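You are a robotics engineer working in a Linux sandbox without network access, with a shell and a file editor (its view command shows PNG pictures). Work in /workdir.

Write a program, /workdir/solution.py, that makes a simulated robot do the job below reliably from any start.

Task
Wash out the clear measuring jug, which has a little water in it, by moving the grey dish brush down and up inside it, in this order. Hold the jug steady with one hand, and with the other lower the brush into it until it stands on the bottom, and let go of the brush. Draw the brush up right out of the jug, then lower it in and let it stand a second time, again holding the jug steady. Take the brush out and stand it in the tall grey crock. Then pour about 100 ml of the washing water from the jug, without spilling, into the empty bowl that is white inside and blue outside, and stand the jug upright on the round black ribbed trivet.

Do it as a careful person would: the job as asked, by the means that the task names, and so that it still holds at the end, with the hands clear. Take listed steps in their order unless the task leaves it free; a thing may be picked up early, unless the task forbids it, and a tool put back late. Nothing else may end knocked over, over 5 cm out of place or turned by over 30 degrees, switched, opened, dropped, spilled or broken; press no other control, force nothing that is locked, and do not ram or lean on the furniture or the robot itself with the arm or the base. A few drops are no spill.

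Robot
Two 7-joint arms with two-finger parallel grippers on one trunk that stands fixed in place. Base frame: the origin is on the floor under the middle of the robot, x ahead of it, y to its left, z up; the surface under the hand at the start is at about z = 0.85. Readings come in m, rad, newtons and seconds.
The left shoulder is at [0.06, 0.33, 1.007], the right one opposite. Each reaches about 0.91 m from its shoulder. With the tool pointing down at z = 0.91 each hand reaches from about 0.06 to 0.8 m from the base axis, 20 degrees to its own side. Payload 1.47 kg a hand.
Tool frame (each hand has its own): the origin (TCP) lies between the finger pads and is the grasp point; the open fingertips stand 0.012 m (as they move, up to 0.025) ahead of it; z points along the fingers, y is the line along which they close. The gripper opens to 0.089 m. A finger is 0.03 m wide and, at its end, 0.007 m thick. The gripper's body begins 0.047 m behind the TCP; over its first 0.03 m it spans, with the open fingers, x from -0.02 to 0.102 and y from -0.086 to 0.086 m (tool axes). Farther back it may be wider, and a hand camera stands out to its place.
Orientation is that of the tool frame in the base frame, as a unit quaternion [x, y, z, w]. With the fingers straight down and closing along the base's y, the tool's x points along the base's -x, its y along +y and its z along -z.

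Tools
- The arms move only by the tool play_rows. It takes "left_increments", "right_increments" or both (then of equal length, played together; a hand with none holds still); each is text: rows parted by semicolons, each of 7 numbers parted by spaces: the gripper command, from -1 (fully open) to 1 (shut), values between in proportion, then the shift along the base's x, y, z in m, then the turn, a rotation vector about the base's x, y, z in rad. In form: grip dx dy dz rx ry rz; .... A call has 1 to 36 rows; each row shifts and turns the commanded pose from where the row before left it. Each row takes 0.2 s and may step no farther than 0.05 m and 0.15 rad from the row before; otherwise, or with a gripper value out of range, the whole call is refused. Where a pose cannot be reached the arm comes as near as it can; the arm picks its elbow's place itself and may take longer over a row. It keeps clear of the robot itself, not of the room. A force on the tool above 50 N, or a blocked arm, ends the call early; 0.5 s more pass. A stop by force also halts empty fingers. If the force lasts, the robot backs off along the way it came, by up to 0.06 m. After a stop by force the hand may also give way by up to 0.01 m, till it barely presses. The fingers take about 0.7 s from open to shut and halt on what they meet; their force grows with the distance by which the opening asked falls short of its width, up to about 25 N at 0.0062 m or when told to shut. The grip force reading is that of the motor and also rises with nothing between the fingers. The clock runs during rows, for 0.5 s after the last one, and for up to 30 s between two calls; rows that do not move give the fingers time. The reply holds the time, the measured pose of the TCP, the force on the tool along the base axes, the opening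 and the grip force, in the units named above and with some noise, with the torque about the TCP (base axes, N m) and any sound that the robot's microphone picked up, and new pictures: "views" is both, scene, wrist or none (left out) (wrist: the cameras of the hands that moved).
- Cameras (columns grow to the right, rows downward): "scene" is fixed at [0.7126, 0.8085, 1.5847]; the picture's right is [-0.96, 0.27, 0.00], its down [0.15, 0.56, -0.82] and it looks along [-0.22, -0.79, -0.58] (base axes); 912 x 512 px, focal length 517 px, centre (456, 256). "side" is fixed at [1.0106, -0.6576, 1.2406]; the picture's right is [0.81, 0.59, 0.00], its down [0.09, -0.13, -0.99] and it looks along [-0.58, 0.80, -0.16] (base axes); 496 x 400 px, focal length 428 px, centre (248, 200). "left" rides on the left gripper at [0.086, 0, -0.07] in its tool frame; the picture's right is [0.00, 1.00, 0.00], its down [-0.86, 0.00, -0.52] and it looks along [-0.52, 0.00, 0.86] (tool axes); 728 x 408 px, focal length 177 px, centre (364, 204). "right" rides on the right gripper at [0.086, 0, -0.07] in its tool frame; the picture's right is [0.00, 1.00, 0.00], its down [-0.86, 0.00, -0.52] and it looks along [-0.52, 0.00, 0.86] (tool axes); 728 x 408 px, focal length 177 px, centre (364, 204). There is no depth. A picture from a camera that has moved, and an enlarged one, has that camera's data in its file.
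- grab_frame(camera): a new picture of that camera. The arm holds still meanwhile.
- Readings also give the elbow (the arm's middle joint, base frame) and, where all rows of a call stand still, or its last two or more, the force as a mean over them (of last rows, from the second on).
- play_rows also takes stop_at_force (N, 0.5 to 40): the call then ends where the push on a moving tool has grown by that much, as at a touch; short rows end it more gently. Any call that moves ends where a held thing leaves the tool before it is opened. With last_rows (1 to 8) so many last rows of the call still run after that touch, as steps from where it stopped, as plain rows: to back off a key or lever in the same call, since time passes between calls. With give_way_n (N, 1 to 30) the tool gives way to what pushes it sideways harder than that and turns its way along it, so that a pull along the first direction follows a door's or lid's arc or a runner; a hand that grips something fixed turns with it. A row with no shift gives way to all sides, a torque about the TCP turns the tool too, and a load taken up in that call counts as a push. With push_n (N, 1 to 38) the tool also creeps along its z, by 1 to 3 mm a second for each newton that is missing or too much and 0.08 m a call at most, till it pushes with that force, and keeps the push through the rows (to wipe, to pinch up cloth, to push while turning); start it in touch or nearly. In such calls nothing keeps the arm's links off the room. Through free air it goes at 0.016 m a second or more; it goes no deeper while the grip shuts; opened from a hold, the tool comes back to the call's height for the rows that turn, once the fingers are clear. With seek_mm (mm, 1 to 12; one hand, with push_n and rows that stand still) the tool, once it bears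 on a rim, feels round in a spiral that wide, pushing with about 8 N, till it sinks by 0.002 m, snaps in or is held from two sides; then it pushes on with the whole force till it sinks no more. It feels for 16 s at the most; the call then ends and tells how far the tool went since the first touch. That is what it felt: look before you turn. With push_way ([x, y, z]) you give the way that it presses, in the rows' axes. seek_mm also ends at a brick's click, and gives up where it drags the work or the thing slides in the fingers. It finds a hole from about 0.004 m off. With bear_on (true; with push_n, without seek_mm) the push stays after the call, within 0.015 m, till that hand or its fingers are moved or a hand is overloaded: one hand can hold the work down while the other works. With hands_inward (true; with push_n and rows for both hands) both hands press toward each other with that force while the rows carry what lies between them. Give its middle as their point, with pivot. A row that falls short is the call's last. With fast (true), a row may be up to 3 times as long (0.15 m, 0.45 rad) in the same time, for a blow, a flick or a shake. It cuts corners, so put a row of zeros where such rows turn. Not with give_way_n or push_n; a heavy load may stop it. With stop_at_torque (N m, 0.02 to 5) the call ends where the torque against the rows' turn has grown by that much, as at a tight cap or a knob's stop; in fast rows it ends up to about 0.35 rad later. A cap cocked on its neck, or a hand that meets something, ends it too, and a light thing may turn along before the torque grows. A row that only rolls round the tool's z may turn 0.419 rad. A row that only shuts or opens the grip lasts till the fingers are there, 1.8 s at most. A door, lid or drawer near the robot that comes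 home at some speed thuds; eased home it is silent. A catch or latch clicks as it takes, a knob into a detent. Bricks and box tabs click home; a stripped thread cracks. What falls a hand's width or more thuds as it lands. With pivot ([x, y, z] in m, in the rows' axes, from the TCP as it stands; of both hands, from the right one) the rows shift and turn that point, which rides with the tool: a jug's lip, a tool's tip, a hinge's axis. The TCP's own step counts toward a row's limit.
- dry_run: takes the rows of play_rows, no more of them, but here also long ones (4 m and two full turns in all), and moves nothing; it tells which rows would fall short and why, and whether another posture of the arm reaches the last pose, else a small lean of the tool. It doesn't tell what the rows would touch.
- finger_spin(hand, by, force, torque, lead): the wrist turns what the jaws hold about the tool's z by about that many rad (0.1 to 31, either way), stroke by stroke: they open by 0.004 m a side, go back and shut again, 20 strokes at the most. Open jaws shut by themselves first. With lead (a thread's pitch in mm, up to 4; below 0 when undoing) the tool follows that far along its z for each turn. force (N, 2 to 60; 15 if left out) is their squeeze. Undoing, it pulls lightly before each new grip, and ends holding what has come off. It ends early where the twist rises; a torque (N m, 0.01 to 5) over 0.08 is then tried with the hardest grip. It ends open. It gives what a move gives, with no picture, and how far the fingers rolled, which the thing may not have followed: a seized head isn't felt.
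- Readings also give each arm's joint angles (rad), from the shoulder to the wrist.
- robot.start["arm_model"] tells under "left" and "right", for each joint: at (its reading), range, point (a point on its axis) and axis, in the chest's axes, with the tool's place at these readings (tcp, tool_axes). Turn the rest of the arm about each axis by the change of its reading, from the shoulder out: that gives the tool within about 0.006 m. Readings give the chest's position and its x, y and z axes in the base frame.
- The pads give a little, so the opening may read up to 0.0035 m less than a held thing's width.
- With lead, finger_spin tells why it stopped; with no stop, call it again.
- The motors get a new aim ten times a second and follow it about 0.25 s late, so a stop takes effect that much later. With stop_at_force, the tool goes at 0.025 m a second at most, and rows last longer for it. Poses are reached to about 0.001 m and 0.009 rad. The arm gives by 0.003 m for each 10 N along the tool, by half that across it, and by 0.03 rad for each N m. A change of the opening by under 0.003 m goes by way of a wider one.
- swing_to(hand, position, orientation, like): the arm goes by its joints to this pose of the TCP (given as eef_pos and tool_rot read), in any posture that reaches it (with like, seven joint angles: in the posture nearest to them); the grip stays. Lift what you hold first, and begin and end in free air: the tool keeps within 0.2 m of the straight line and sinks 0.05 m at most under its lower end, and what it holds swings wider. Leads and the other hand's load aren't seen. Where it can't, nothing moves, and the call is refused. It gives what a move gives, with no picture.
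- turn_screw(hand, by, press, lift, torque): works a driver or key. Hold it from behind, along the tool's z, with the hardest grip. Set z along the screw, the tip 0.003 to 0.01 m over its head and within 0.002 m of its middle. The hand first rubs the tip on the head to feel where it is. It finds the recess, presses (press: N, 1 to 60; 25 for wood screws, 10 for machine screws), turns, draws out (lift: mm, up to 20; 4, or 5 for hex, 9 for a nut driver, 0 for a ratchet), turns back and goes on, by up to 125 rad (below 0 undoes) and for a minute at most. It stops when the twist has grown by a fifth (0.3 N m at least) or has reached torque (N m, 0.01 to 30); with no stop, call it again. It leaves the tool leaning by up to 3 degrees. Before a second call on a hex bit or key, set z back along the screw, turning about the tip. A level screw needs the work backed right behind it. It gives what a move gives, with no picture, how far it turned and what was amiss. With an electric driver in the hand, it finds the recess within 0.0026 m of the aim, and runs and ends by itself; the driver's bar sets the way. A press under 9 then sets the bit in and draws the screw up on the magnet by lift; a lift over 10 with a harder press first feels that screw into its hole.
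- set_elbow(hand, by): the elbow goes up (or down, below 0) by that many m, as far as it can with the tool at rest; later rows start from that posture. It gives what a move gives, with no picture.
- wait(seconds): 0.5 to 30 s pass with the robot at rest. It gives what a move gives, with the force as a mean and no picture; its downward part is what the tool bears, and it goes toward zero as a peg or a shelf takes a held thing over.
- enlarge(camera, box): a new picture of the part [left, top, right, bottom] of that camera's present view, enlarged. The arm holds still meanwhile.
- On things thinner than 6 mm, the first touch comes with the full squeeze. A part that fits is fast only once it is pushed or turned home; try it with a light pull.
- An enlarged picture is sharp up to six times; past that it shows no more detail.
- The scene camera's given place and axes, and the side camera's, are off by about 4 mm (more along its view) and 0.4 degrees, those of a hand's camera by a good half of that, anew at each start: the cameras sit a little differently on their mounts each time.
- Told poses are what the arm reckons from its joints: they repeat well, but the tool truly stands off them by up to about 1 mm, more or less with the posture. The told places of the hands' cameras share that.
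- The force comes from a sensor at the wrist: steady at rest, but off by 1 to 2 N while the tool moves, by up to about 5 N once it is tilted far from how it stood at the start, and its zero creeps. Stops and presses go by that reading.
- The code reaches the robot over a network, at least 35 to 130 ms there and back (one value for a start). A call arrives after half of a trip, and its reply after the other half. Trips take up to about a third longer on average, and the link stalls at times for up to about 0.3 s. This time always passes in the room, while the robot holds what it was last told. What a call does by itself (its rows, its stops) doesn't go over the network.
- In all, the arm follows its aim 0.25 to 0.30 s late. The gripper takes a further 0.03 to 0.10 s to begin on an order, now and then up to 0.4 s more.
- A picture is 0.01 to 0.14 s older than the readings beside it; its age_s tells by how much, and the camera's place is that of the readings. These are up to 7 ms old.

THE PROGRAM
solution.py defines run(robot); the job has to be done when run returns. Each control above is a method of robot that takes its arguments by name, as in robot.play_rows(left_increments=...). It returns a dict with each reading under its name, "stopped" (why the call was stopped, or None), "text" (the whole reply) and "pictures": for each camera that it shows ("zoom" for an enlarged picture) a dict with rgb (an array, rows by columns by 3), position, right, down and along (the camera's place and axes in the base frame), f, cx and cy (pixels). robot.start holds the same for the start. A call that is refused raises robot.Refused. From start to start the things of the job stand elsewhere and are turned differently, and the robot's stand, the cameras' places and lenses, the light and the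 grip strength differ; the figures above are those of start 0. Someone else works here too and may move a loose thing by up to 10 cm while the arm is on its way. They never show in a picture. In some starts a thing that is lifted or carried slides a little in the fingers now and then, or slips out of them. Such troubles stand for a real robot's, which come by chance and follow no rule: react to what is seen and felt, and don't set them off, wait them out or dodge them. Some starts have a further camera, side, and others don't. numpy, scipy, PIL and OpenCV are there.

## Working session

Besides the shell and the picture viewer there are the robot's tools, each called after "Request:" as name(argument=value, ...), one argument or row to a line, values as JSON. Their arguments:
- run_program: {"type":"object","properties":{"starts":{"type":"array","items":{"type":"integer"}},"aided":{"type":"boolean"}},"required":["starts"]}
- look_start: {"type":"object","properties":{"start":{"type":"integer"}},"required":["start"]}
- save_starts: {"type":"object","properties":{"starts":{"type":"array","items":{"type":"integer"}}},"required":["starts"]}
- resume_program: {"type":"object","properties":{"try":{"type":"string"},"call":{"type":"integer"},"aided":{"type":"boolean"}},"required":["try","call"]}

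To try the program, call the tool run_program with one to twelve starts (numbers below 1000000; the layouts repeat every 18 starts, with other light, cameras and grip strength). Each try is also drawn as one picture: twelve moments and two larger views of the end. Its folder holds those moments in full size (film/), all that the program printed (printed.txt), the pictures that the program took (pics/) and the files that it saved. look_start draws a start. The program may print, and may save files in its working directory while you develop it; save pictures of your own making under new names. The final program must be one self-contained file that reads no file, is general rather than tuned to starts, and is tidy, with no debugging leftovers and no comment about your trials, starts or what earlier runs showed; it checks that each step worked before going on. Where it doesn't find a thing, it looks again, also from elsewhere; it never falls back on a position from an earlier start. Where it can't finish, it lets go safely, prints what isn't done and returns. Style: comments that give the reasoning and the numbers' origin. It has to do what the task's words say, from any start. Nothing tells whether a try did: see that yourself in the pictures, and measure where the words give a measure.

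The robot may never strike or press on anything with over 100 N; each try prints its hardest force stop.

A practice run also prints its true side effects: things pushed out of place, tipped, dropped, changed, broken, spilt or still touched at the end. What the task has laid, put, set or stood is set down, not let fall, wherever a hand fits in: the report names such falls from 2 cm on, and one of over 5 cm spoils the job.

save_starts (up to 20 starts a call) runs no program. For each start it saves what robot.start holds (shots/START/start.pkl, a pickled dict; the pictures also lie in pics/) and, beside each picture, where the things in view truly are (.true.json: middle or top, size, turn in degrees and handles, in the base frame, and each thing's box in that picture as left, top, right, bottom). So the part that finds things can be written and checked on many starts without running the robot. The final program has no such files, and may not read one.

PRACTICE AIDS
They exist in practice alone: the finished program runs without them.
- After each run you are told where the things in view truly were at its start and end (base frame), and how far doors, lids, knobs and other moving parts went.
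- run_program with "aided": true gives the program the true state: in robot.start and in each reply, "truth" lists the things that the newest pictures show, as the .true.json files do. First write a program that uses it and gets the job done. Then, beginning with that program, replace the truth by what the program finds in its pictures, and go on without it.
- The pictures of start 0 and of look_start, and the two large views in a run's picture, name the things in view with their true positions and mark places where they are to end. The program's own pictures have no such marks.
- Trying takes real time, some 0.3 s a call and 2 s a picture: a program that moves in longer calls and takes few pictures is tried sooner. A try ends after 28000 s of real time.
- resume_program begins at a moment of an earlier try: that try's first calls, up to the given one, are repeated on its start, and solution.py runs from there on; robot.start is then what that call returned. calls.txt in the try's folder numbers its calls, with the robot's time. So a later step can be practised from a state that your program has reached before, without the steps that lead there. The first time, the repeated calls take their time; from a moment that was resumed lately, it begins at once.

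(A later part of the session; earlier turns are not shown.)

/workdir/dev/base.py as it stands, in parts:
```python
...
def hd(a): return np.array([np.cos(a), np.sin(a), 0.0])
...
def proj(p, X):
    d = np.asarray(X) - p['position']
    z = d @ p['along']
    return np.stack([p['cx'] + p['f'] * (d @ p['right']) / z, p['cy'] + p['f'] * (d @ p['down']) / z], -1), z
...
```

Request:
run_program(
  starts=[8],
  aided=true,
)

```text
start 8: the program ran to its end; ended at 196 s after 94 calls; force stops 0; side effects: bowl was pushed out of place; picture: runs/003_start8/film.png
truly, at the start (base frame, m): measuring jug middle [0.578, 0.199, 0.922], turned 173.0 degrees; dish brush middle [0.384, 0.025, 0.87], turned -94.0 degrees; utensil crock middle [0.611, -0.139, 0.93], turned -109.0 degrees; cereal bowl middle [0.367, 0.532, 0.884], turned 52.0 degrees; trivet top [0.82, 0.28, 0.868], turned -1.0 degrees
truly, at the end (base frame, m): measuring jug middle [0.578, 0.199, 0.922], turned 173.0 degrees; dish brush middle [0.384, 0.025, 0.87], turned -94.0 degrees; utensil crock middle [0.611, -0.139, 0.93], turned -109.0 degrees; cereal bowl middle [0.41, 0.534, 0.884], turned 6.0 degrees; trivet top [0.82, 0.28, 0.868], turned -1.0 degrees
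truly, parts that move: left hot plate heat dial turns from 210 (shut) to 0 (open) degrees: 210 at the start, 210 to 210 on the way, 210 at the end
nt 7 at its end (1 is at the shoulder); short by 0.031 m and 0.105 rad)', "left joints allow a turn about the tool's z of: [0.0, -6.109]", 'stops so far: 1']
SHORT right [0.049 0.142] [ 0.815  0.613 -0.714  0.483  0.009  1.899 -2.225] ['right hand out of reach, approached as far as the arm can: row 7 (row 7: the arm is stretched; short by 0.01 m and 0.035 rad)', "right joints allow a turn about the tool's z of: [5.411, -0.873]", 'stops so far: 1']
SHORT right [0.069 0.656] [ 2.403 -1.372 -0.529  1.435 -1.574  2.19  -3.063] ['right hand out of reach, approached as far as the arm can: row 13 (row 13: joint 7 at its end (1 is at the shoulder); short by 0.006 m and 0.052 rad)', "right joints allow a turn about the tool's z of: [6.109, 0.0]", 'stops so far: 1']
SHORT right [0.015 0.156] [ 2.33  -1.794 -0.309  1.651 -1.555  1.794 -3.061] ['right hand out of reach, approached as far as the arm can: row 6 (row 6: joint 7 at its end (1 is at the shoulder); short by 0.004 m and 0.035 rad)', "right joints allow a turn about the tool's z of: [6.109, 0.0]", 'stops so far: 1']
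SHORT right [0.066 0.076] [ 3.081 -0.567 -1.71   0.52  -0.876  2.292 -2.351] ['right hand out of reach, approached as far as the arm can: row 8 (row 8: joint 1 at its end (1 is at the shoulder); short by 0.03 m and 0.035 rad)', "right joints allow a turn about the tool's z of: [5.411, -0.698]", 'stops so far: 1']
SHORT right [0.04  0.191] [ 2.089 -1.461 -0.684  1.951 -1.581  1.44  -3.063] ['right hand out of reach, approached as far as the arm can: row 9 (row 9: joint 7 at its end (1 is at the shoulder); short by 0.016 m and 0.07 rad)', "right joints allow a turn about the tool's z of: [6.109, 0.0]", 'stops so far: 1']
SHORT right [0.045 0.281] [ 2.105 -1.737 -0.337  1.908 -1.55   2.164 -3.067] ['right hand out of reach, approached as far as the arm can: row 8 (row 8: joint 7 at its end (1 is at the shoulder); short by 0.009 m and 0.052 rad)', "right joints allow a turn about the tool's z of: [6.109, 0.0]", 'stops so far: 1']
STOPPED stopped in row 9 (right hand): the arm was blocked (forearm on something outside); the commanded pose is now the measured one
SHORT right [0.019 0.084] [ 1.991 -1.937 -0.541  2.201 -1.778  1.7   -2.281] ["right joints allow a turn about the tool's z of: [5.236, -0.698]", 'the right forearm leant on something, up to 48 N', 'stops so far: 2', 'stopped in row 9 (right hand): the arm was blocked (forearm on something outside); the commanded pose is now the measured one']
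```

```bash
cd /workdir; ls runs/003*; cut -c1-400 runs/003*/printed.txt
```

```text
calls.txt
e1.pkl
film
film.png
pics
printed.txt
solution.py
refused -79 is not a number from 0 to 512
brush_top 4.7 [ 0.613  0.52  -0.003  1.061  0.333  1.995 -2.463]
brush_45 6.4 [ 0.853 -0.213  0.166  2.169  0.047  1.183 -2.143]
refused 427 is not a number from 0 to 408
brush_side 8.5 [ 0.846 -0.068  0.187  2.372  0.03   0.846 -2.131]
SHORT right [0.138 0.086] [ 0.433  0.684 -0.019  0.452  0.079  2.129 -2.691] ['right hand out of reach, approached as far as the arm can: row 7 (row 7: the arm is stretched; short by 0.021 m and 0.017 rad)', "right joints allow a turn about the tool's z of: [5.76, -0.349]"]
crock_top 13.1 [ 0.433  0.684 -0.019  0.452  0.079  2.129 -2.691]
crock_45 15.3 [ 0.483 -0.222 -0.007  2.    -0.049  1.274 -2.648]
bowl_top 19.4 [ 1.515 -0.855 -1.222  1.559 -0.785  2.063 -2.96 ]
SHORT left [0.099 0.01 ] [ 2.986 -0.862 -1.89   0.386 -0.913  2.33  -2.817] ['left hand out of reach, approached as far as the arm can: row 8 (row 8: the arm is stretched; short by 0.02 m and 0.0 rad)', "left joints allow a turn about the tool's z of: [0.175, -5.934]"]
jug_top 22.1 [ 2.986 -0.862 -1.89   0.386 -0.913  2.33  -2.817]
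SHORT left [0.112 0.202] [ 3.012 -0.869 -1.906  0.346 -0.927  2.339 -2.834] ['left hand out of reach, approached as far as the arm can: row 1 (row 1: joint 1 at its end (1 is at the shoulder); short by 0.036 m and 0.07 rad)', "left joints allow a turn about the tool's z of: [0.175, -5.934]"]
trivet_top 23.0 [ 3.012 -0.869 -1.906  0.346 -0.927  2.339 -2.834]
jug_45 25.2 [ 1.682 -0.82  -0.89   2.14  -0.695  1.536 -2.175]
SHORT right [0.136 0.457] [ 3.061 -1.093 -0.892  1.031 -1.403  2.295 -3.06 ] ['right hand out of reach, approached as far as the arm can: row 11 (row 11: joint 1, 7 at its end (1 is at the shoulder); short by 0.035 m and 0.122 rad)', "right joints allow a turn about the tool's z of: [6.283, 0.0]"]
jug_s1 30.8 [ 3.061 -1.093 -0.892  1.031 -1.403  2.295 -3.06 ]
SHORT right [0.206 0.442] [ 3.049 -1.121 -0.895  1.075 -1.403  2.271 -3.061] ['right hand out of reach, approached as far as the arm can: row 1 (row 1: joint 1, 7 at its end (1 is at the shoulder); short by 0.024 m and 0.052 rad)', "right joints allow a turn about the tool's z of: [6.283, 0.0]"]
jug_s2 31.8 [ 3.049 -1.121 -0.895  1.075 -1.403  2.271 -3.061]
SHORT right [0.196 0.003] [ 3.054 -1.108 -0.897  1.059 -1.401  2.274 -3.065] ['right hand out of reach, approached as far as the arm can: row 1 (row 1: joint 1, 7 at its end (1 is at the shoulder); short by 0.036 m and 0.0 rad)', "right joints allow a turn about the tool's z of: [6.283, 0.0]"]
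STOPPED stopped in row 13 (left hand): the arm was blocked (forearm on something outside); the commanded pose is now the measured one
SHORT left [0.102 0.428] [ 2.105 -1.738 -0.536  2.197 -1.388  1.726 -3.063] ['left hand out of reach, approached as far as the arm can: row 12 (row 12: joint 7 at its end (1 is at the shoulder); short by 0.015 m and 0.07 rad)', "left joints allow a turn about the tool's z of: [0.0, -6.283]", 'the left forearm leant on something, up to 20 N', 'stops so far: 1', 'stopped in row 13 (left hand): the a
SHORT left [0.075 0.312] [ 2.541 -1.831  0.07   2.135 -1.55   2.529 -3.058] ['left hand out of reach, approached as far as the arm can: row 9 (row 9: joint 7 at its end (1 is at the shoulder); short by 0.019 m and 0.087 rad)', "left joints allow a turn about the tool's z of: [0.0, -6.109]", 'stops so far: 1']
SHORT left [0.1   0.331] [ 2.522 -1.831  0.054  2.133 -1.548  2.513 -3.06 ] ['left hand out of reach, approached as far as the arm can: row 1 (row 1: joint 7 at its end (1 is at the shoulder); short by 0.031 m and 0.105 rad)', "left joints allow a turn about the tool's z of: [0.0, -6.109]", 'stops so far: 1']
SHORT right [0.049 0.142] [ 0.815  0.613 -0.714  0.483  0.009  1.899 -2.225] ['right hand out of reach, approached as far as the arm can: row 7 (row 7: the arm is stretched; short by 0.01 m and 0.035 rad)', "right joints allow a turn about the tool's z of: [5.411, -0.873]", 'stops so far: 1']
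SHORT right [0.069 0.656] [ 2.403 -1.372 -0.529  1.435 -1.574  2.19  -3.063] ['right hand out of reach, approached as far as the arm can: row 13 (row 13: joint 7 at its end (1 is at the shoulder); short by 0.006 m and 0.052 rad)', "right joints allow a turn about the tool's z of: [6.109, 0.0]", 'stops so far: 1']
SHORT right [0.015 0.156] [ 2.33  -1.794 -0.309  1.651 -1.555  1.794 -3.061] ['right hand out of reach, approached as far as the arm can: row 6 (row 6: joint 7 at its end (1 is at the shoulder); short by 0.004 m and 0.035 rad)', "right joints allow a turn about the tool's z of: [6.109, 0.0]", 'stops so far: 1']
SHORT right [0.066 0.076] [ 3.081 -0.567 -1.71   0.52  -0.876  2.292 -2.351] ['right hand out of reach, approached as far as the arm can: row 8 (row 8: joint 1 at its end (1 is at the shoulder); short by 0.03 m and 0.035 rad)', "right joints allow a turn about the tool's z of: [5.411, -0.698]", 'stops so far: 1']
SHORT right [0.04  0.191] [ 2.089 -1.461 -0.684  1.951 -1.581  1.44  -3.063] ['right hand out of reach, approached as far as the arm can: row 9 (row 9: joint 7 at its end (1 is at the shoulder); short by 0.016 m and 0.07 rad)', "right joints allow a turn about the tool's z of: [6.109, 0.0]", 'stops so far: 1']
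SHORT right [0.045 0.281] [ 2.105 -1.737 -0.337  1.908 -1.55   2.164 -3.067] ['right hand out of reach, approached as far as the arm can: row 8 (row 8: joint 7 at its end (1 is at the shoulder); short by 0.009 m and 0.052 rad)', "right joints allow a turn about the tool's z of: [6.109, 0.0]", 'stops so far: 1']
STOPPED stopped in row 9 (right hand): the arm was blocked (forearm on something outside); the commanded pose is now the measured one
SHORT right [0.019 0.084] [ 1.991 -1.937 -0.541  2.201 -1.778  1.7   -2.281] ["right joints allow a turn about the tool's z of: [5.236, -0.698]", 'the right forearm leant on something, up to 48 N', 'stops so far: 2', 'stopped in row 9 (right hand): the arm was blocked (forearm on something outside); the commanded pose is now the measured one']
```

```bash
cd /workdir && cat > dev/kin.py <<'EOF'
import numpy as np
from scipy.spatial.transform import Rotation as Rot
def skew(a): return np.array([[0,-a[2],a[1]],[a[2],0,-a[0]],[-a[1],a[0],0]])
class Kin:
    def __init__(s, m):
        s.at=np.array(m['at']); s.lim=np.array(m['range']); s.pt=np.array(m['point'])+[0,0,1.007]; s.ax=np.array(m['axis']); s.ax/=np.linalg.norm(s.ax,axis=1)[:,None]
        s.tcp=np.array(m['tcp'])+[0,0,1.007]; s.R=Rot.from_matrix(np.array(m['tool_axes']).T).as_matrix()
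        s.K=np.array([skew(a) for a in s.ax]); s.K2=s.K@s.K
    def fk(s,q):
        d=q-s.at; R=np.eye(3); t=np.zeros(3); P=[];A=[]
        for i in range(7):
            P.append(R@s.pt[i]+t); A.append(R@s.ax[i])
            R=R@(np.eye(3)+np.sin(d[i])*s.K[i]+(1-np.cos(d[i]))*s.K2[i]); t=P[-1]-R@s.pt[i]
        p=R@s.tcp+t; P=np.array(P);A=np.array(A)
        return p,R@s.R,np.vstack([np.cross(A,p-P).T,A.T]),P
EOF
cat > dev/fitik.py <<'EOF'
import sys; sys.path.insert(0,'dev')
from kin import *; import pickle
np.set_printoptions(precision=3,suppress=True,linewidth=200)
T,out,log,am=pickle.load(open('runs/003_start8/e1.pkl','rb'))
K={h:Kin(am[h]) for h in am}
for h in K:
    p,R,J,P=K[h].fk(np.zeros(7)); print(p,R.ravel(),P.ravel(),J[3:].T.ravel())
def sim(h,q0,q1,W):
    k=K[h]; p0,R0,_,_=k.fk(q0); p1,R1,_,_=k.fk(q1); q=q0.copy(); dr=Rot.from_matrix(R1@R0.T).as_rotvec()
    for t in list(np.linspace(0,1,25)[1:])+[1,1]:
        p,R,J,_=k.fk(q); e=np.r_[p0+(p1-p0)*t-p,Rot.from_matrix(Rot.from_rotvec(dr*t).as_matrix()@R0@R.T).as_rotvec()]
        q=q+W*(J.T@np.linalg.solve((J*W)@J.T+1e-5*np.eye(6),e))
    return q
t=0
for h,q0,rows,q1,c,txt in log:
    q=sim(h,q0,q1,np.ones(7))
    print(h[0],len(rows),'%.1f'%(c-t),q1,'err %.3f'%np.abs(q-q1).max(),'elb dz %.3f'%(K[h].fk(q1)[3][3][2]-K[h].fk(q)[3][3][2]),'short' if 'reach' in txt or 'blocked' in txt else ''); t=c
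EOF
python3 dev/fitik.py
```

```text
[-0.041  0.33   1.889] [-1.  0. -0. -0. -1.  0. -0.  0.  1.] [ 0.06   0.33   1.007  0.06   0.33   1.007  0.06   0.33   1.3    0.112  0.33   1.3    0.035  0.33   1.643  0.035  0.33   1.643 -0.041  0.33   1.74 ] [ 0.  0. -1.  0.  1.  0.  0. -0. -1.  0.  1. -0.  0. -0. -1.  0.  1. -0.  0. -0. -1.]
[-0.041 -0.33   1.889] [-1.  0. -0. -0. -1.  0. -0.  0.  1.] [ 0.06  -0.33   1.007  0.06  -0.33   1.007  0.06  -0.33   1.3    0.112 -0.33   1.3    0.035 -0.33   1.642  0.035 -0.33   1.642 -0.041 -0.33   1.739] [ 0.  0.  1.  0.  1.  0. -0.  0.  1. -0.  1. -0. -0.  0.  1. -0.  1. -0. -0.  0.  1.]
l 6 2.3 [ 1.086 -0.848 -0.576  1.597 -0.539  2.225 -2.812] err 0.012 elb dz 0.001 
r 5 2.4 [ 0.613  0.52  -0.003  1.061  0.333  1.995 -2.463] err 0.016 elb dz 0.000 
r 5 1.7 [ 0.853 -0.213  0.166  2.169  0.047  1.183 -2.143] err 0.009 elb dz -0.000 
r 3 2.1 [ 0.846 -0.068  0.187  2.372  0.03   0.846 -2.131] err 0.009 elb dz -0.000 
r 9 2.5 [ 0.771 -0.089  0.12   1.457  0.012  1.772 -2.248] err 0.017 elb dz -0.000 
r 10 2.1 [ 0.433  0.684 -0.019  0.452  0.079  2.129 -2.691] err 0.047 elb dz -0.001 short
r 4 2.2 [ 0.483 -0.222 -0.007  2.    -0.049  1.274 -2.648] err 0.025 elb dz 0.000 
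r 8 2.3 [ 0.438 -0.576 -0.157  1.698 -0.091  2.011 -2.878] err 0.012 elb dz -0.000 
l 6 1.8 [ 1.515 -0.855 -1.222  1.559 -0.785  2.063 -2.96 ] err 0.071 elb dz -0.013 
l 10 2.7 [ 2.986 -0.862 -1.89   0.386 -0.913  2.33  -2.817] err 0.031 elb dz -0.002 short
l 3 0.9 [ 3.012 -0.869 -1.906  0.346 -0.927  2.339 -2.834] err 0.041 elb dz -0.002 short
l 6 2.2 [ 1.682 -0.82  -0.89   2.14  -0.695  1.536 -2.175] err 3.489 elb dz 0.140 
l 9 2.6 [ 1.36  -0.969 -0.546  1.555 -0.646  2.361 -2.604] err 0.012 elb dz 0.001 
r 14 3.0 [ 3.061 -1.093 -0.892  1.031 -1.403  2.295 -3.06 ] err 2.400 elb dz -0.109 short
r 6 1.0 [ 3.049 -1.121 -0.895  1.075 -1.403  2.271 -3.061] err 0.004 elb dz 0.000 short
r 5 0.9 [ 3.054 -1.108 -0.897  1.059 -1.401  2.274 -3.065] err 0.002 elb dz 0.000 short
r 10 2.6 [ 2.25  -1.129 -0.387  1.566 -0.696  2.564 -1.674] err 0.008 elb dz -0.001 
l 15 3.1 [ 2.105 -1.738 -0.536  2.197 -1.388  1.726 -3.063] err 0.294 elb dz -0.051 short
l 10 2.7 [ 2.103 -1.737 -0.538  2.197 -1.388  1.728 -3.063] err 0.001 elb dz 0.000 
l 19 4.4 [ 2.168 -1.091 -0.808  2.014 -1.97   2.339 -1.005] err 0.001 elb dz 0.000 
l 16 3.8 [ 2.445 -1.433 -0.85   1.855 -1.826  1.26  -2.618] err 0.005 elb dz -0.001 
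l 7 2.0 [ 1.932 -1.794 -0.595  2.414 -1.344  1.581 -2.885] err 0.000 elb dz -0.000 
l 15 3.7 [ 2.691 -0.351 -1.578  1.234 -1.321  2.063 -1.761] err 0.040 elb dz -0.002 
l 4 2.2 [ 2.037 -0.764 -0.997  1.855 -1.316  1.662 -1.482] err 0.020 elb dz 0.003 
l 10 3.4 [ 2.035 -0.766 -0.998  1.857 -1.318  1.658 -1.482] err 0.001 elb dz 0.000 
l 7 2.0 [ 1.709 -1.29  -0.538  1.773 -1.22   1.744 -2.574] err 0.011 elb dz 0.001 
l 8 3.0 [ 2.402 -0.572 -1.316  1.292 -0.915  1.953 -1.731] err 0.023 elb dz -0.002 
l 10 2.6 [ 1.62  -1.852 -0.276  2.327 -1.169  1.576 -2.285] err 0.005 elb dz 0.000 
l 12 3.2 [ 1.936 -0.227 -1.049  1.454 -0.506  1.752 -1.216] err 0.022 elb dz -0.000 
l 10 2.6 [ 1.984 -0.656 -0.913  1.82  -0.878  1.606 -2.133] err 0.005 elb dz 0.001 
l 10 2.7 [ 1.983 -0.656 -0.915  1.822 -0.88   1.606 -2.135] err 0.000 elb dz 0.000 
l 11 3.5 [ 2.541 -1.831  0.07   2.135 -1.55   2.529 -3.058] err 0.917 elb dz -0.057 short
l 3 0.8 [ 2.522 -1.831  0.054  2.133 -1.548  2.513 -3.06 ] err 0.017 elb dz -0.000 short
l 7 2.0 [ 2.637 -1.311 -0.604  1.482 -2.042  2.124 -2.775] err 0.193 elb dz 0.018 
l 9 2.5 [ 2.548 -1.11  -0.461  1.21  -1.62   2.735 -1.778] err 0.182 elb dz 0.009 
l 10 2.6 [ 1.909 -1.435 -1.056  2.246 -2.491  1.915 -2.347] err 0.000 elb dz -0.000 
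l 10 2.6 [ 1.909 -1.436 -1.056  2.246 -2.491  1.913 -2.347] err 0.000 elb dz 0.000 
l 9 2.4 [ 2.22  -1.267 -0.211  1.827 -1.738  2.77  -1.592] err 0.029 elb dz 0.001 
l 12 3.1 [ 2.229 -1.555 -0.515  1.754 -1.892  2.203 -3.042] err 0.003 elb dz 0.000 
l 7 2.1 [ 2.293 -1.84   0.033  2.096 -1.157  2.157 -2.248] err 0.002 elb dz -0.000 
l 6 1.8 [ 2.546 -1.763 -0.246  1.787 -1.707  1.81  -2.56 ] err 0.004 elb dz -0.000 
l 10 2.6 [ 2.616 -1.004 -0.524  1.326 -1.478  2.501 -1.681] err 0.008 elb dz 0.001 
l 10 2.6 [ 2.615 -1.004 -0.524  1.326 -1.48   2.499 -1.682] err 0.000 elb dz 0.000 
l 9 2.7 [ 2.536 -1.593 -0.719  1.866 -1.908  1.822 -2.594] err 0.008 elb dz -0.002 
l 4 2.2 [ 2.1   -1.716 -0.716  2.227 -2.002  1.63  -2.566] err 0.106 elb dz 0.022 
l 7 2.7 [ 2.461 -1.41  -0.831  1.962 -2.304  1.913 -1.648] err 0.004 elb dz 0.001 
l 8 3.0 [ 2.094 -1.499 -0.517  2.049 -1.653  2.48  -2.159] err 0.000 elb dz -0.000 
l 5 1.8 [ 2.079 -1.19  -0.312  1.506 -0.757  2.71  -1.888] err 0.002 elb dz -0.000 
r 4 1.7 [ 2.365 -1.395 -0.45   2.091 -1.089  2.246 -1.688] err 0.002 elb dz -0.000 
r 10 2.6 [ 2.365 -1.395 -0.45   2.091 -1.089  2.244 -1.688] err 0.001 elb dz 0.000 
r 8 3.4 [ 0.815  0.613 -0.714  0.483  0.009  1.899 -2.225] err 2.739 elb dz 0.008 short
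r 9 3.3 [ 1.044 -0.426 -0.845  1.494 -0.513  1.609 -2.231] err 0.009 elb dz 0.000 
r 18 3.3 [ 2.403 -1.372 -0.529  1.435 -1.574  2.19  -3.063] err 1.050 elb dz -0.147 short
r 7 2.6 [ 2.33  -1.794 -0.309  1.651 -1.555  1.794 -3.061] err 0.022 elb dz 0.001 short
r 6 2.6 [ 2.365 -1.602 -0.801  2.053 -1.958  1.642 -2.791] err 0.105 elb dz 0.024 
r 10 3.4 [ 2.368 -1.6   -0.803  2.051 -1.958  1.641 -2.789] err 0.001 elb dz 0.000 
r 8 2.3 [ 2.105 -1.257 -0.478  1.489 -1.339  2.419 -2.553] err 0.002 elb dz -0.000 
r 9 2.9 [ 3.081 -0.567 -1.71   0.52  -0.876  2.292 -2.351] err 0.509 elb dz 0.006 short
r 7 2.0 [ 1.976 -0.485 -1.304  1.695 -1.325  1.388 -2.105] err 0.036 elb dz 0.004 
r 8 2.4 [ 1.812 -0.344 -1.021  1.382 -0.991  1.848 -1.508] err 0.006 elb dz 0.000 
r 15 3.6 [ 2.025 -1.035 -0.761  1.848 -0.81   1.962 -2.571] err 0.006 elb dz -0.001 
r 10 2.7 [ 2.025 -1.035 -0.761  1.847 -0.81   1.962 -2.569] err 0.000 elb dz -0.000 
r 10 2.4 [ 2.089 -1.461 -0.684  1.951 -1.581  1.44  -3.063] err 0.092 elb dz -0.017 short
r 7 2.0 [ 2.248 -0.85  -0.553  1.805 -1.127  1.841 -2.433] err 0.001 elb dz -0.000 
r 9 2.4 [ 2.138 -0.801 -0.897  1.635 -1.274  1.681 -1.763] err 0.006 elb dz 0.001 
r 6 1.8 [ 1.768 -1.566 -0.435  2.276 -1.025  1.798 -2.063] err 0.006 elb dz -0.001 
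r 6 1.9 [ 1.566 -1.642 -0.283  2.3   -1.452  1.784 -2.328] err 0.002 elb dz 0.000 
r 10 2.6 [ 1.566 -1.642 -0.284  2.302 -1.452  1.784 -2.327] err 0.000 elb dz 0.000 
r 10 2.4 [ 2.105 -1.737 -0.337  1.908 -1.55   2.164 -3.067] err 0.284 elb dz -0.035 short
r 6 2.0 [ 2.051 -1.58  -0.784  2.07  -2.196  1.639 -2.784] err 0.130 elb dz 0.033 
r 3 1.2 [ 2.077 -1.393 -0.6    2.061 -2.026  2.011 -2.461] err 0.001 elb dz -0.000 
r 5 1.6 [ 2.553 -1.004 -0.724  1.587 -1.478  2.508 -1.925] err 0.000 elb dz 0.000 
r 9 3.3 [ 1.991 -1.937 -0.541  2.201 -1.778  1.7   -2.281] err 0.144 elb dz 0.018 short
r 10 2.7 [ 1.993 -1.939 -0.541  2.201 -1.78   1.702 -2.281] err 0.002 elb dz -0.000 
r 7 2.8 [ 2.503 -1.169 -0.654  1.133 -1.36   1.901 -2.965] err 0.071 elb dz 0.005 
r 6 2.6 [ 2.67  -0.913 -0.932  0.836 -1.482  2.059 -2.616] err 0.001 elb dz -0.000 
r 8 2.2 [ 2.998 -0.773 -1.306  1.197 -1.513  2.281 -1.405] err 0.010 elb dz -0.001 
r 12 3.0 [ 2.044 -1.927 -0.489  2.222 -1.346  1.747 -2.604] err 0.044 elb dz 0.005 
r 9 2.4 [ 1.756 -1.08  -0.445  1.553 -0.691  2.508 -2.192] err 0.018 elb dz 0.001 
```

```bash
cd /workdir && python3 -c "
import pickle,cv2,numpy as np
T,out,log,am=pickle.load(open('runs/003_start8/e1.pkl','rb'))
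ks=[k for k,v in out.items() if isinstance(v,dict)]; print(ks)
ks=['rightscene','leftside','brush_top','brush_45','bowl_top','jug_top','jug_45','jug_s2']
ims=[]
for k in ks:
    im=out[k]['rgb'][:,:,::-1]; s=408/im.shape[0]; im=cv2.resize(im,None,fx=s,fy=s); c=np.zeros((408,728,3),np.uint8); c[:,:im.shape[1]]=im[:,:728]; ims.append(c)
cv2.imwrite('view/z.png',np.vstack([np.hstack(ims[i:i+2]) for i in range(0,8,2)]))
"
```

```text
['leftside', 'rightscene', 'rightside', 'brush_top', 'brush_45', 'crock_top', 'crock_45', 'bowl_top', 'jug_top', 'trivet_top', 'jug_45', 'jug_s1', 'jug_s2']
```

View /workdir/view/z.png

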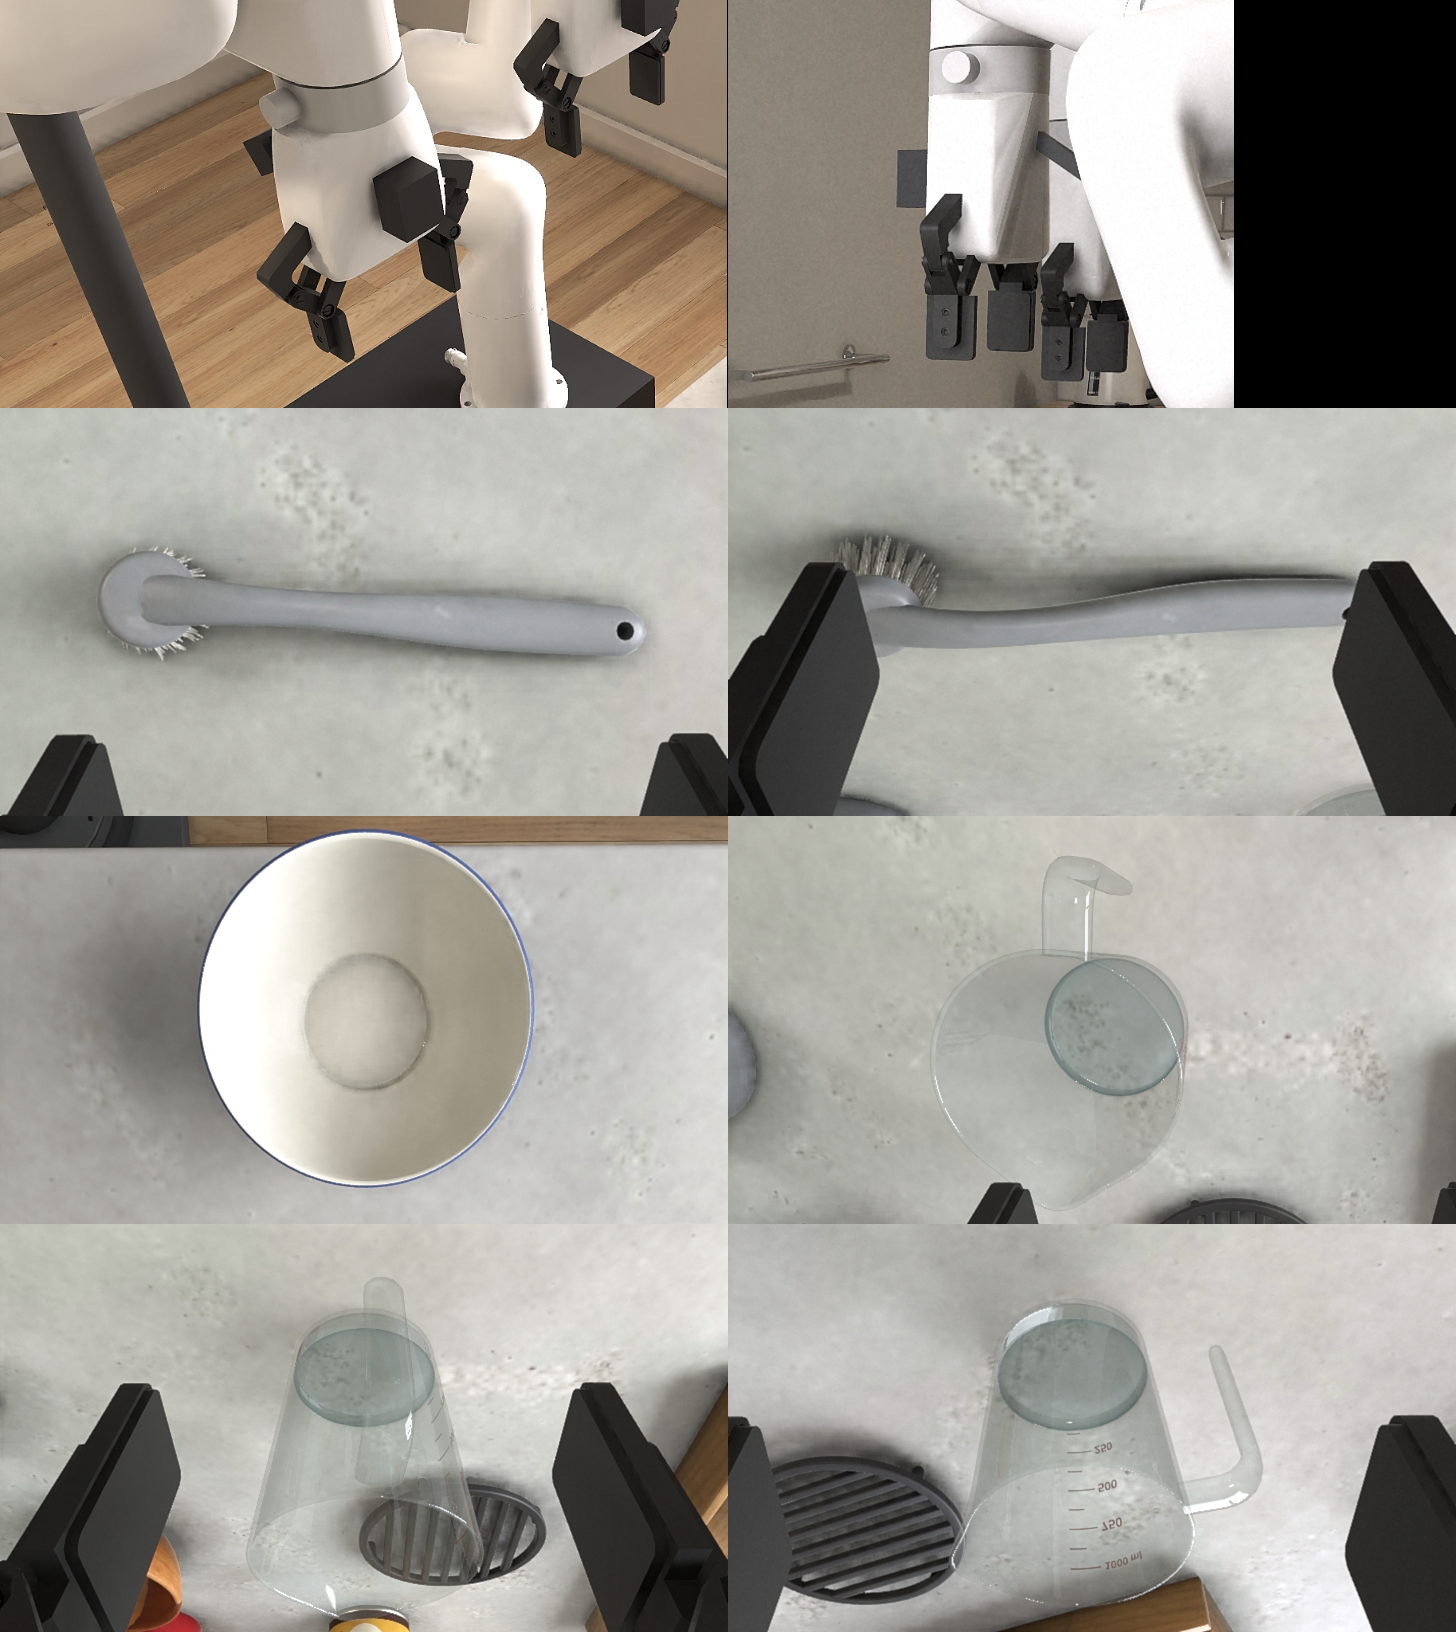

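```bash
cd /workdir
cat > dev/vis.py <<'EOF'
import sys; sys.path.insert(0,'/workdir/dev')
from base import *
import json,glob
np.set_printoptions(precision=4,suppress=True,linewidth=200)
def loadpic(f):
    p={k:(np.array(v) if isinstance(v,list) else v) for k,v in json.load(open(f[:-4]+'.json')).items()}; p['rgb']=cv2.imread(f)[:,:,::-1].copy(); return p
def rect(p,O,U,V,ur,vr,s=4,grid=True):
    u=np.arange(ur[0],ur[1],1/s)/1000; v=np.arange(vr[1],vr[0],-1/s)/1000
    X=O+u[None,:,None]*U+v[:,None,None]*V
    uv,_=proj(p,X); im=cv2.remap(p['rgb'][:,:,::-1].copy(),(uv[...,0]-.5).astype('f4'),(uv[...,1]-.5).astype('f4'),cv2.INTER_CUBIC)
    if grid:
        for a in range(int(np.ceil(ur[0]/10)*10),ur[1],10):
            for b in range(int(np.ceil(vr[0]/10)*10),vr[1],10):
                cv2.circle(im,(int((a-ur[0])*s),int((vr[1]-b)*s)),2 if a%50==0 and b%50==0 else 1,(0,0,255),-1)
            if a%20==0: cv2.putText(im,str(a),(int((a-ur[0])*s)-10,12),0,.4,(255,0,0),1)
        for b in range(int(np.ceil(vr[0]/20)*20),vr[1],20): cv2.putText(im,str(b),(0,int((vr[1]-b)*s)+4),0,.4,(255,0,0),1)
    return im
def tile(ims,n,f='view/z.png'):
    h=max(i.shape[0] for i in ims); w=max(i.shape[1] for i in ims)
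    o=np.zeros((h*((len(ims)+n-1)//n),w*n,3),np.uint8)
    for k,i in enumerate(ims):
        if i.ndim==2: i=np.dstack([i]*3)
        o[k//n*h:k//n*h+i.shape[0],k%n*w:k%n*w+i.shape[1]]=i
    cv2.imwrite('/workdir/'+f,o)
EOF
python3 - <<'EOF'
import sys; sys.path.insert(0,'/workdir/dev')
from vis import *
T,out,log,am=pickle.load(open('runs/003_start8/e1.pkl','rb'))
O=np.array([*T['jug']['centre'][:2],0.85]); U=hd(np.radians(173)); V=np.cross(Z,U)
side=loadpic('runs/002_start8/pics/002_zoom.png')
ims=[rect(out['jug_s2'],O,U,Z,(-100,100),(-30,160)),rect(side,O,U,Z,(-100,100),(-30,160)),rect(out['jug_top'],O+Z*.145,U,V,(-100,100),(-95,95)),rect(out['jug_45'],O+U*0.08,V,Z,(-100,100),(-30,160))]
tile(ims,2)
EOF
```

```text
(no output)
```

View /workdir/view/z.png

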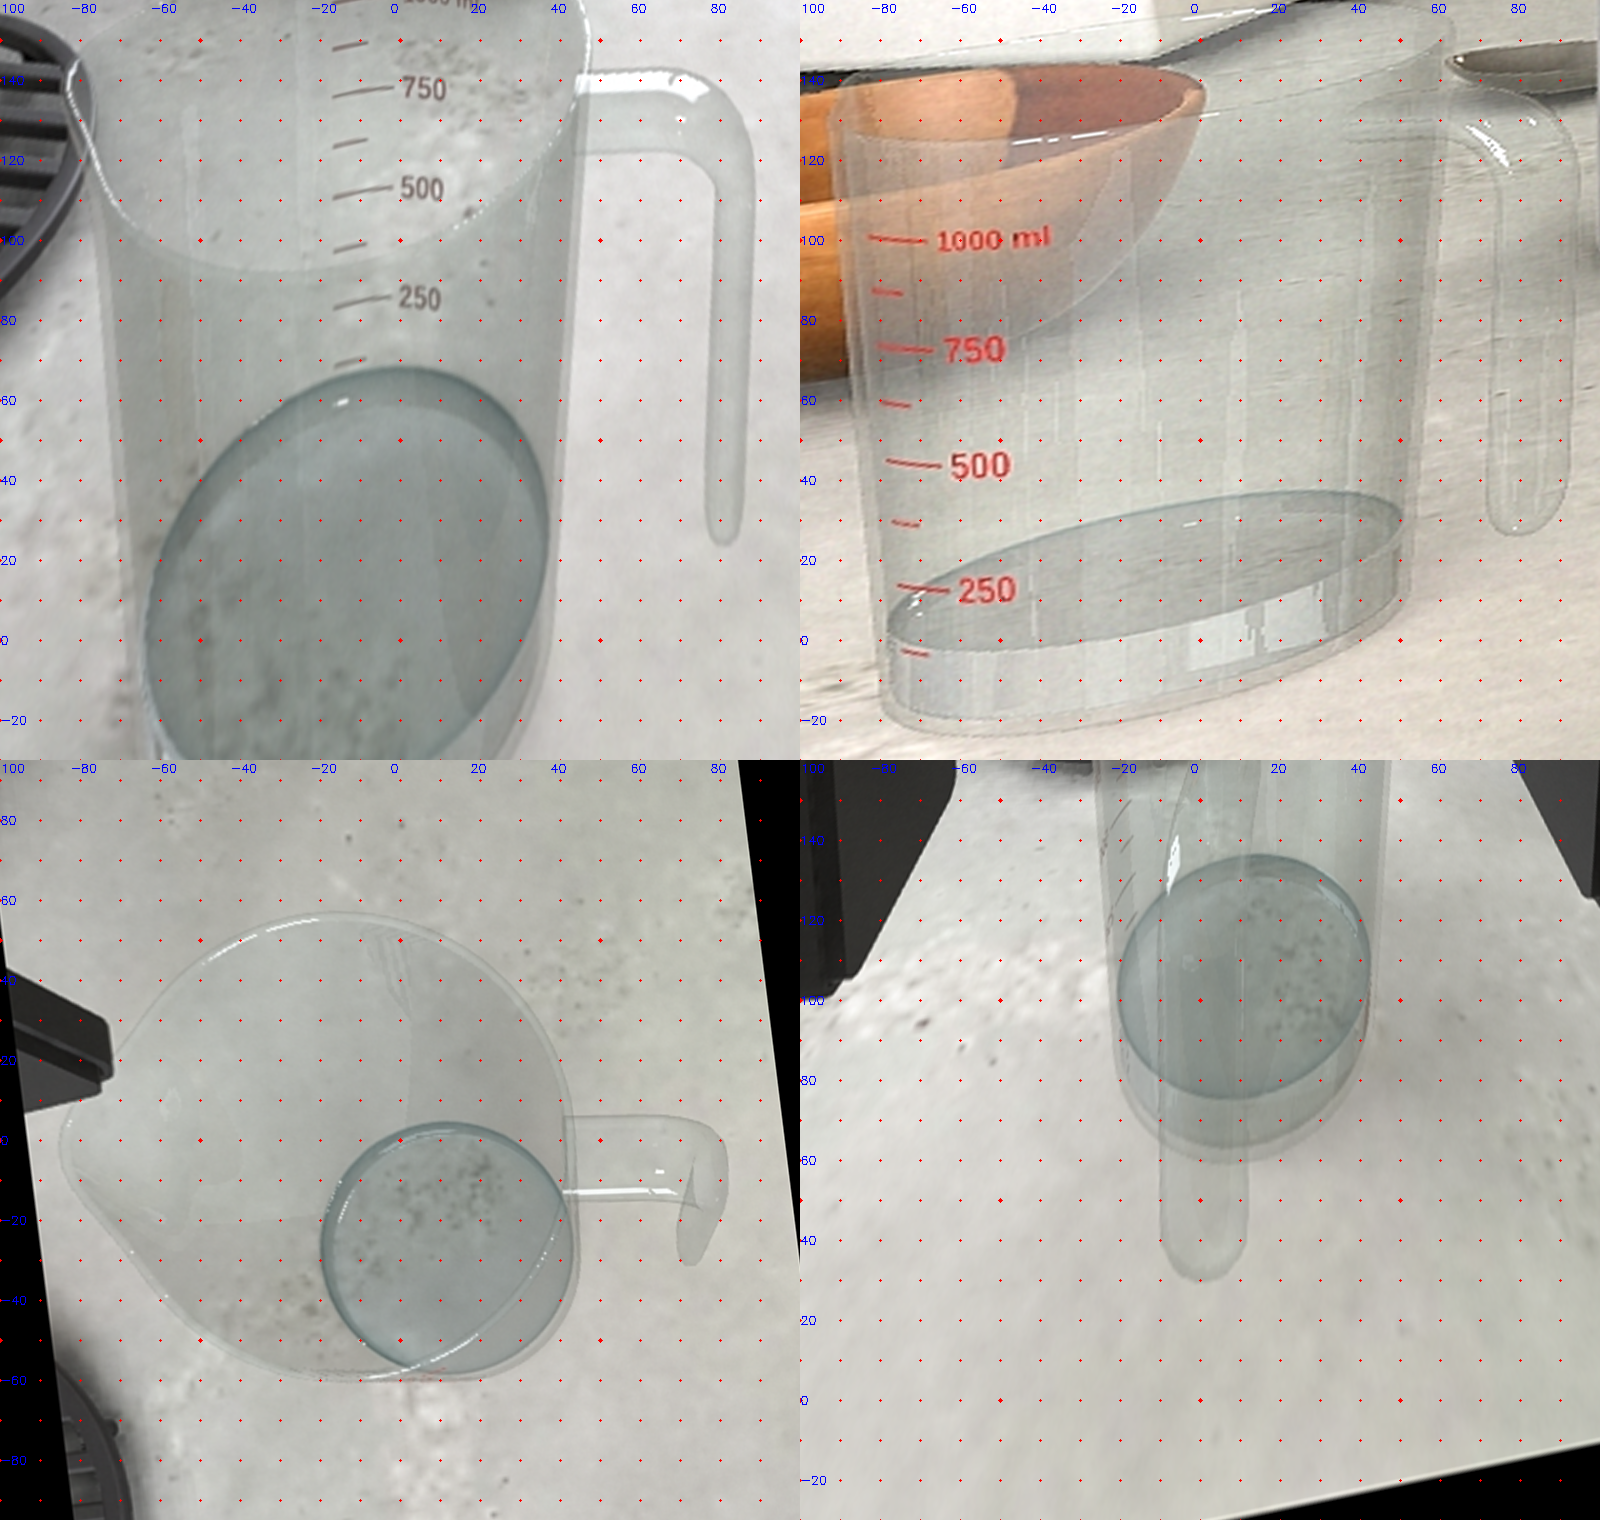

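```bash
cd /workdir && python3 - <<'EOF'
import sys; sys.path.insert(0,'/workdir/dev')
from vis import *
T,out,log,am=pickle.load(open('runs/003_start8/e1.pkl','rb'))
O=np.array([*T['brush']['centre'][:2],0.85]); U=hd(np.radians(-94)); V=np.cross(Z,U)
side=loadpic('runs/002_start8/pics/004_zoom.png'); sc=loadpic('runs/002_start8/pics/003_zoom.png')
a=np.vstack([rect(out['brush_top'],O+Z*0.022,U,V,(-135,135),(-40,40),3),rect(out['brush_45'],O,U,Z,(-135,135),(-30,70),3),rect(sc,O,U,Z,(-135,135),(-30,70),3)])
X=hd(0);Y=hd(np.pi/2)
ims=[]
for k,n,h in (('crock_top','crock',.16),('crock_45','crock',0),('bowl_top','bowl',.068),('trivet_top','trivet',.018)):
    O=np.array([*T[n].get('centre',T[n].get('top'))[:2],0.85+h]); ims.append(rect(out[k],O,X,Y,(-105,105),(-105,105),2))
b=np.vstack([np.hstack(ims[:2]),np.hstack(ims[2:])])
tile([a,b],2)
EOF
```

```text
(no output)
```

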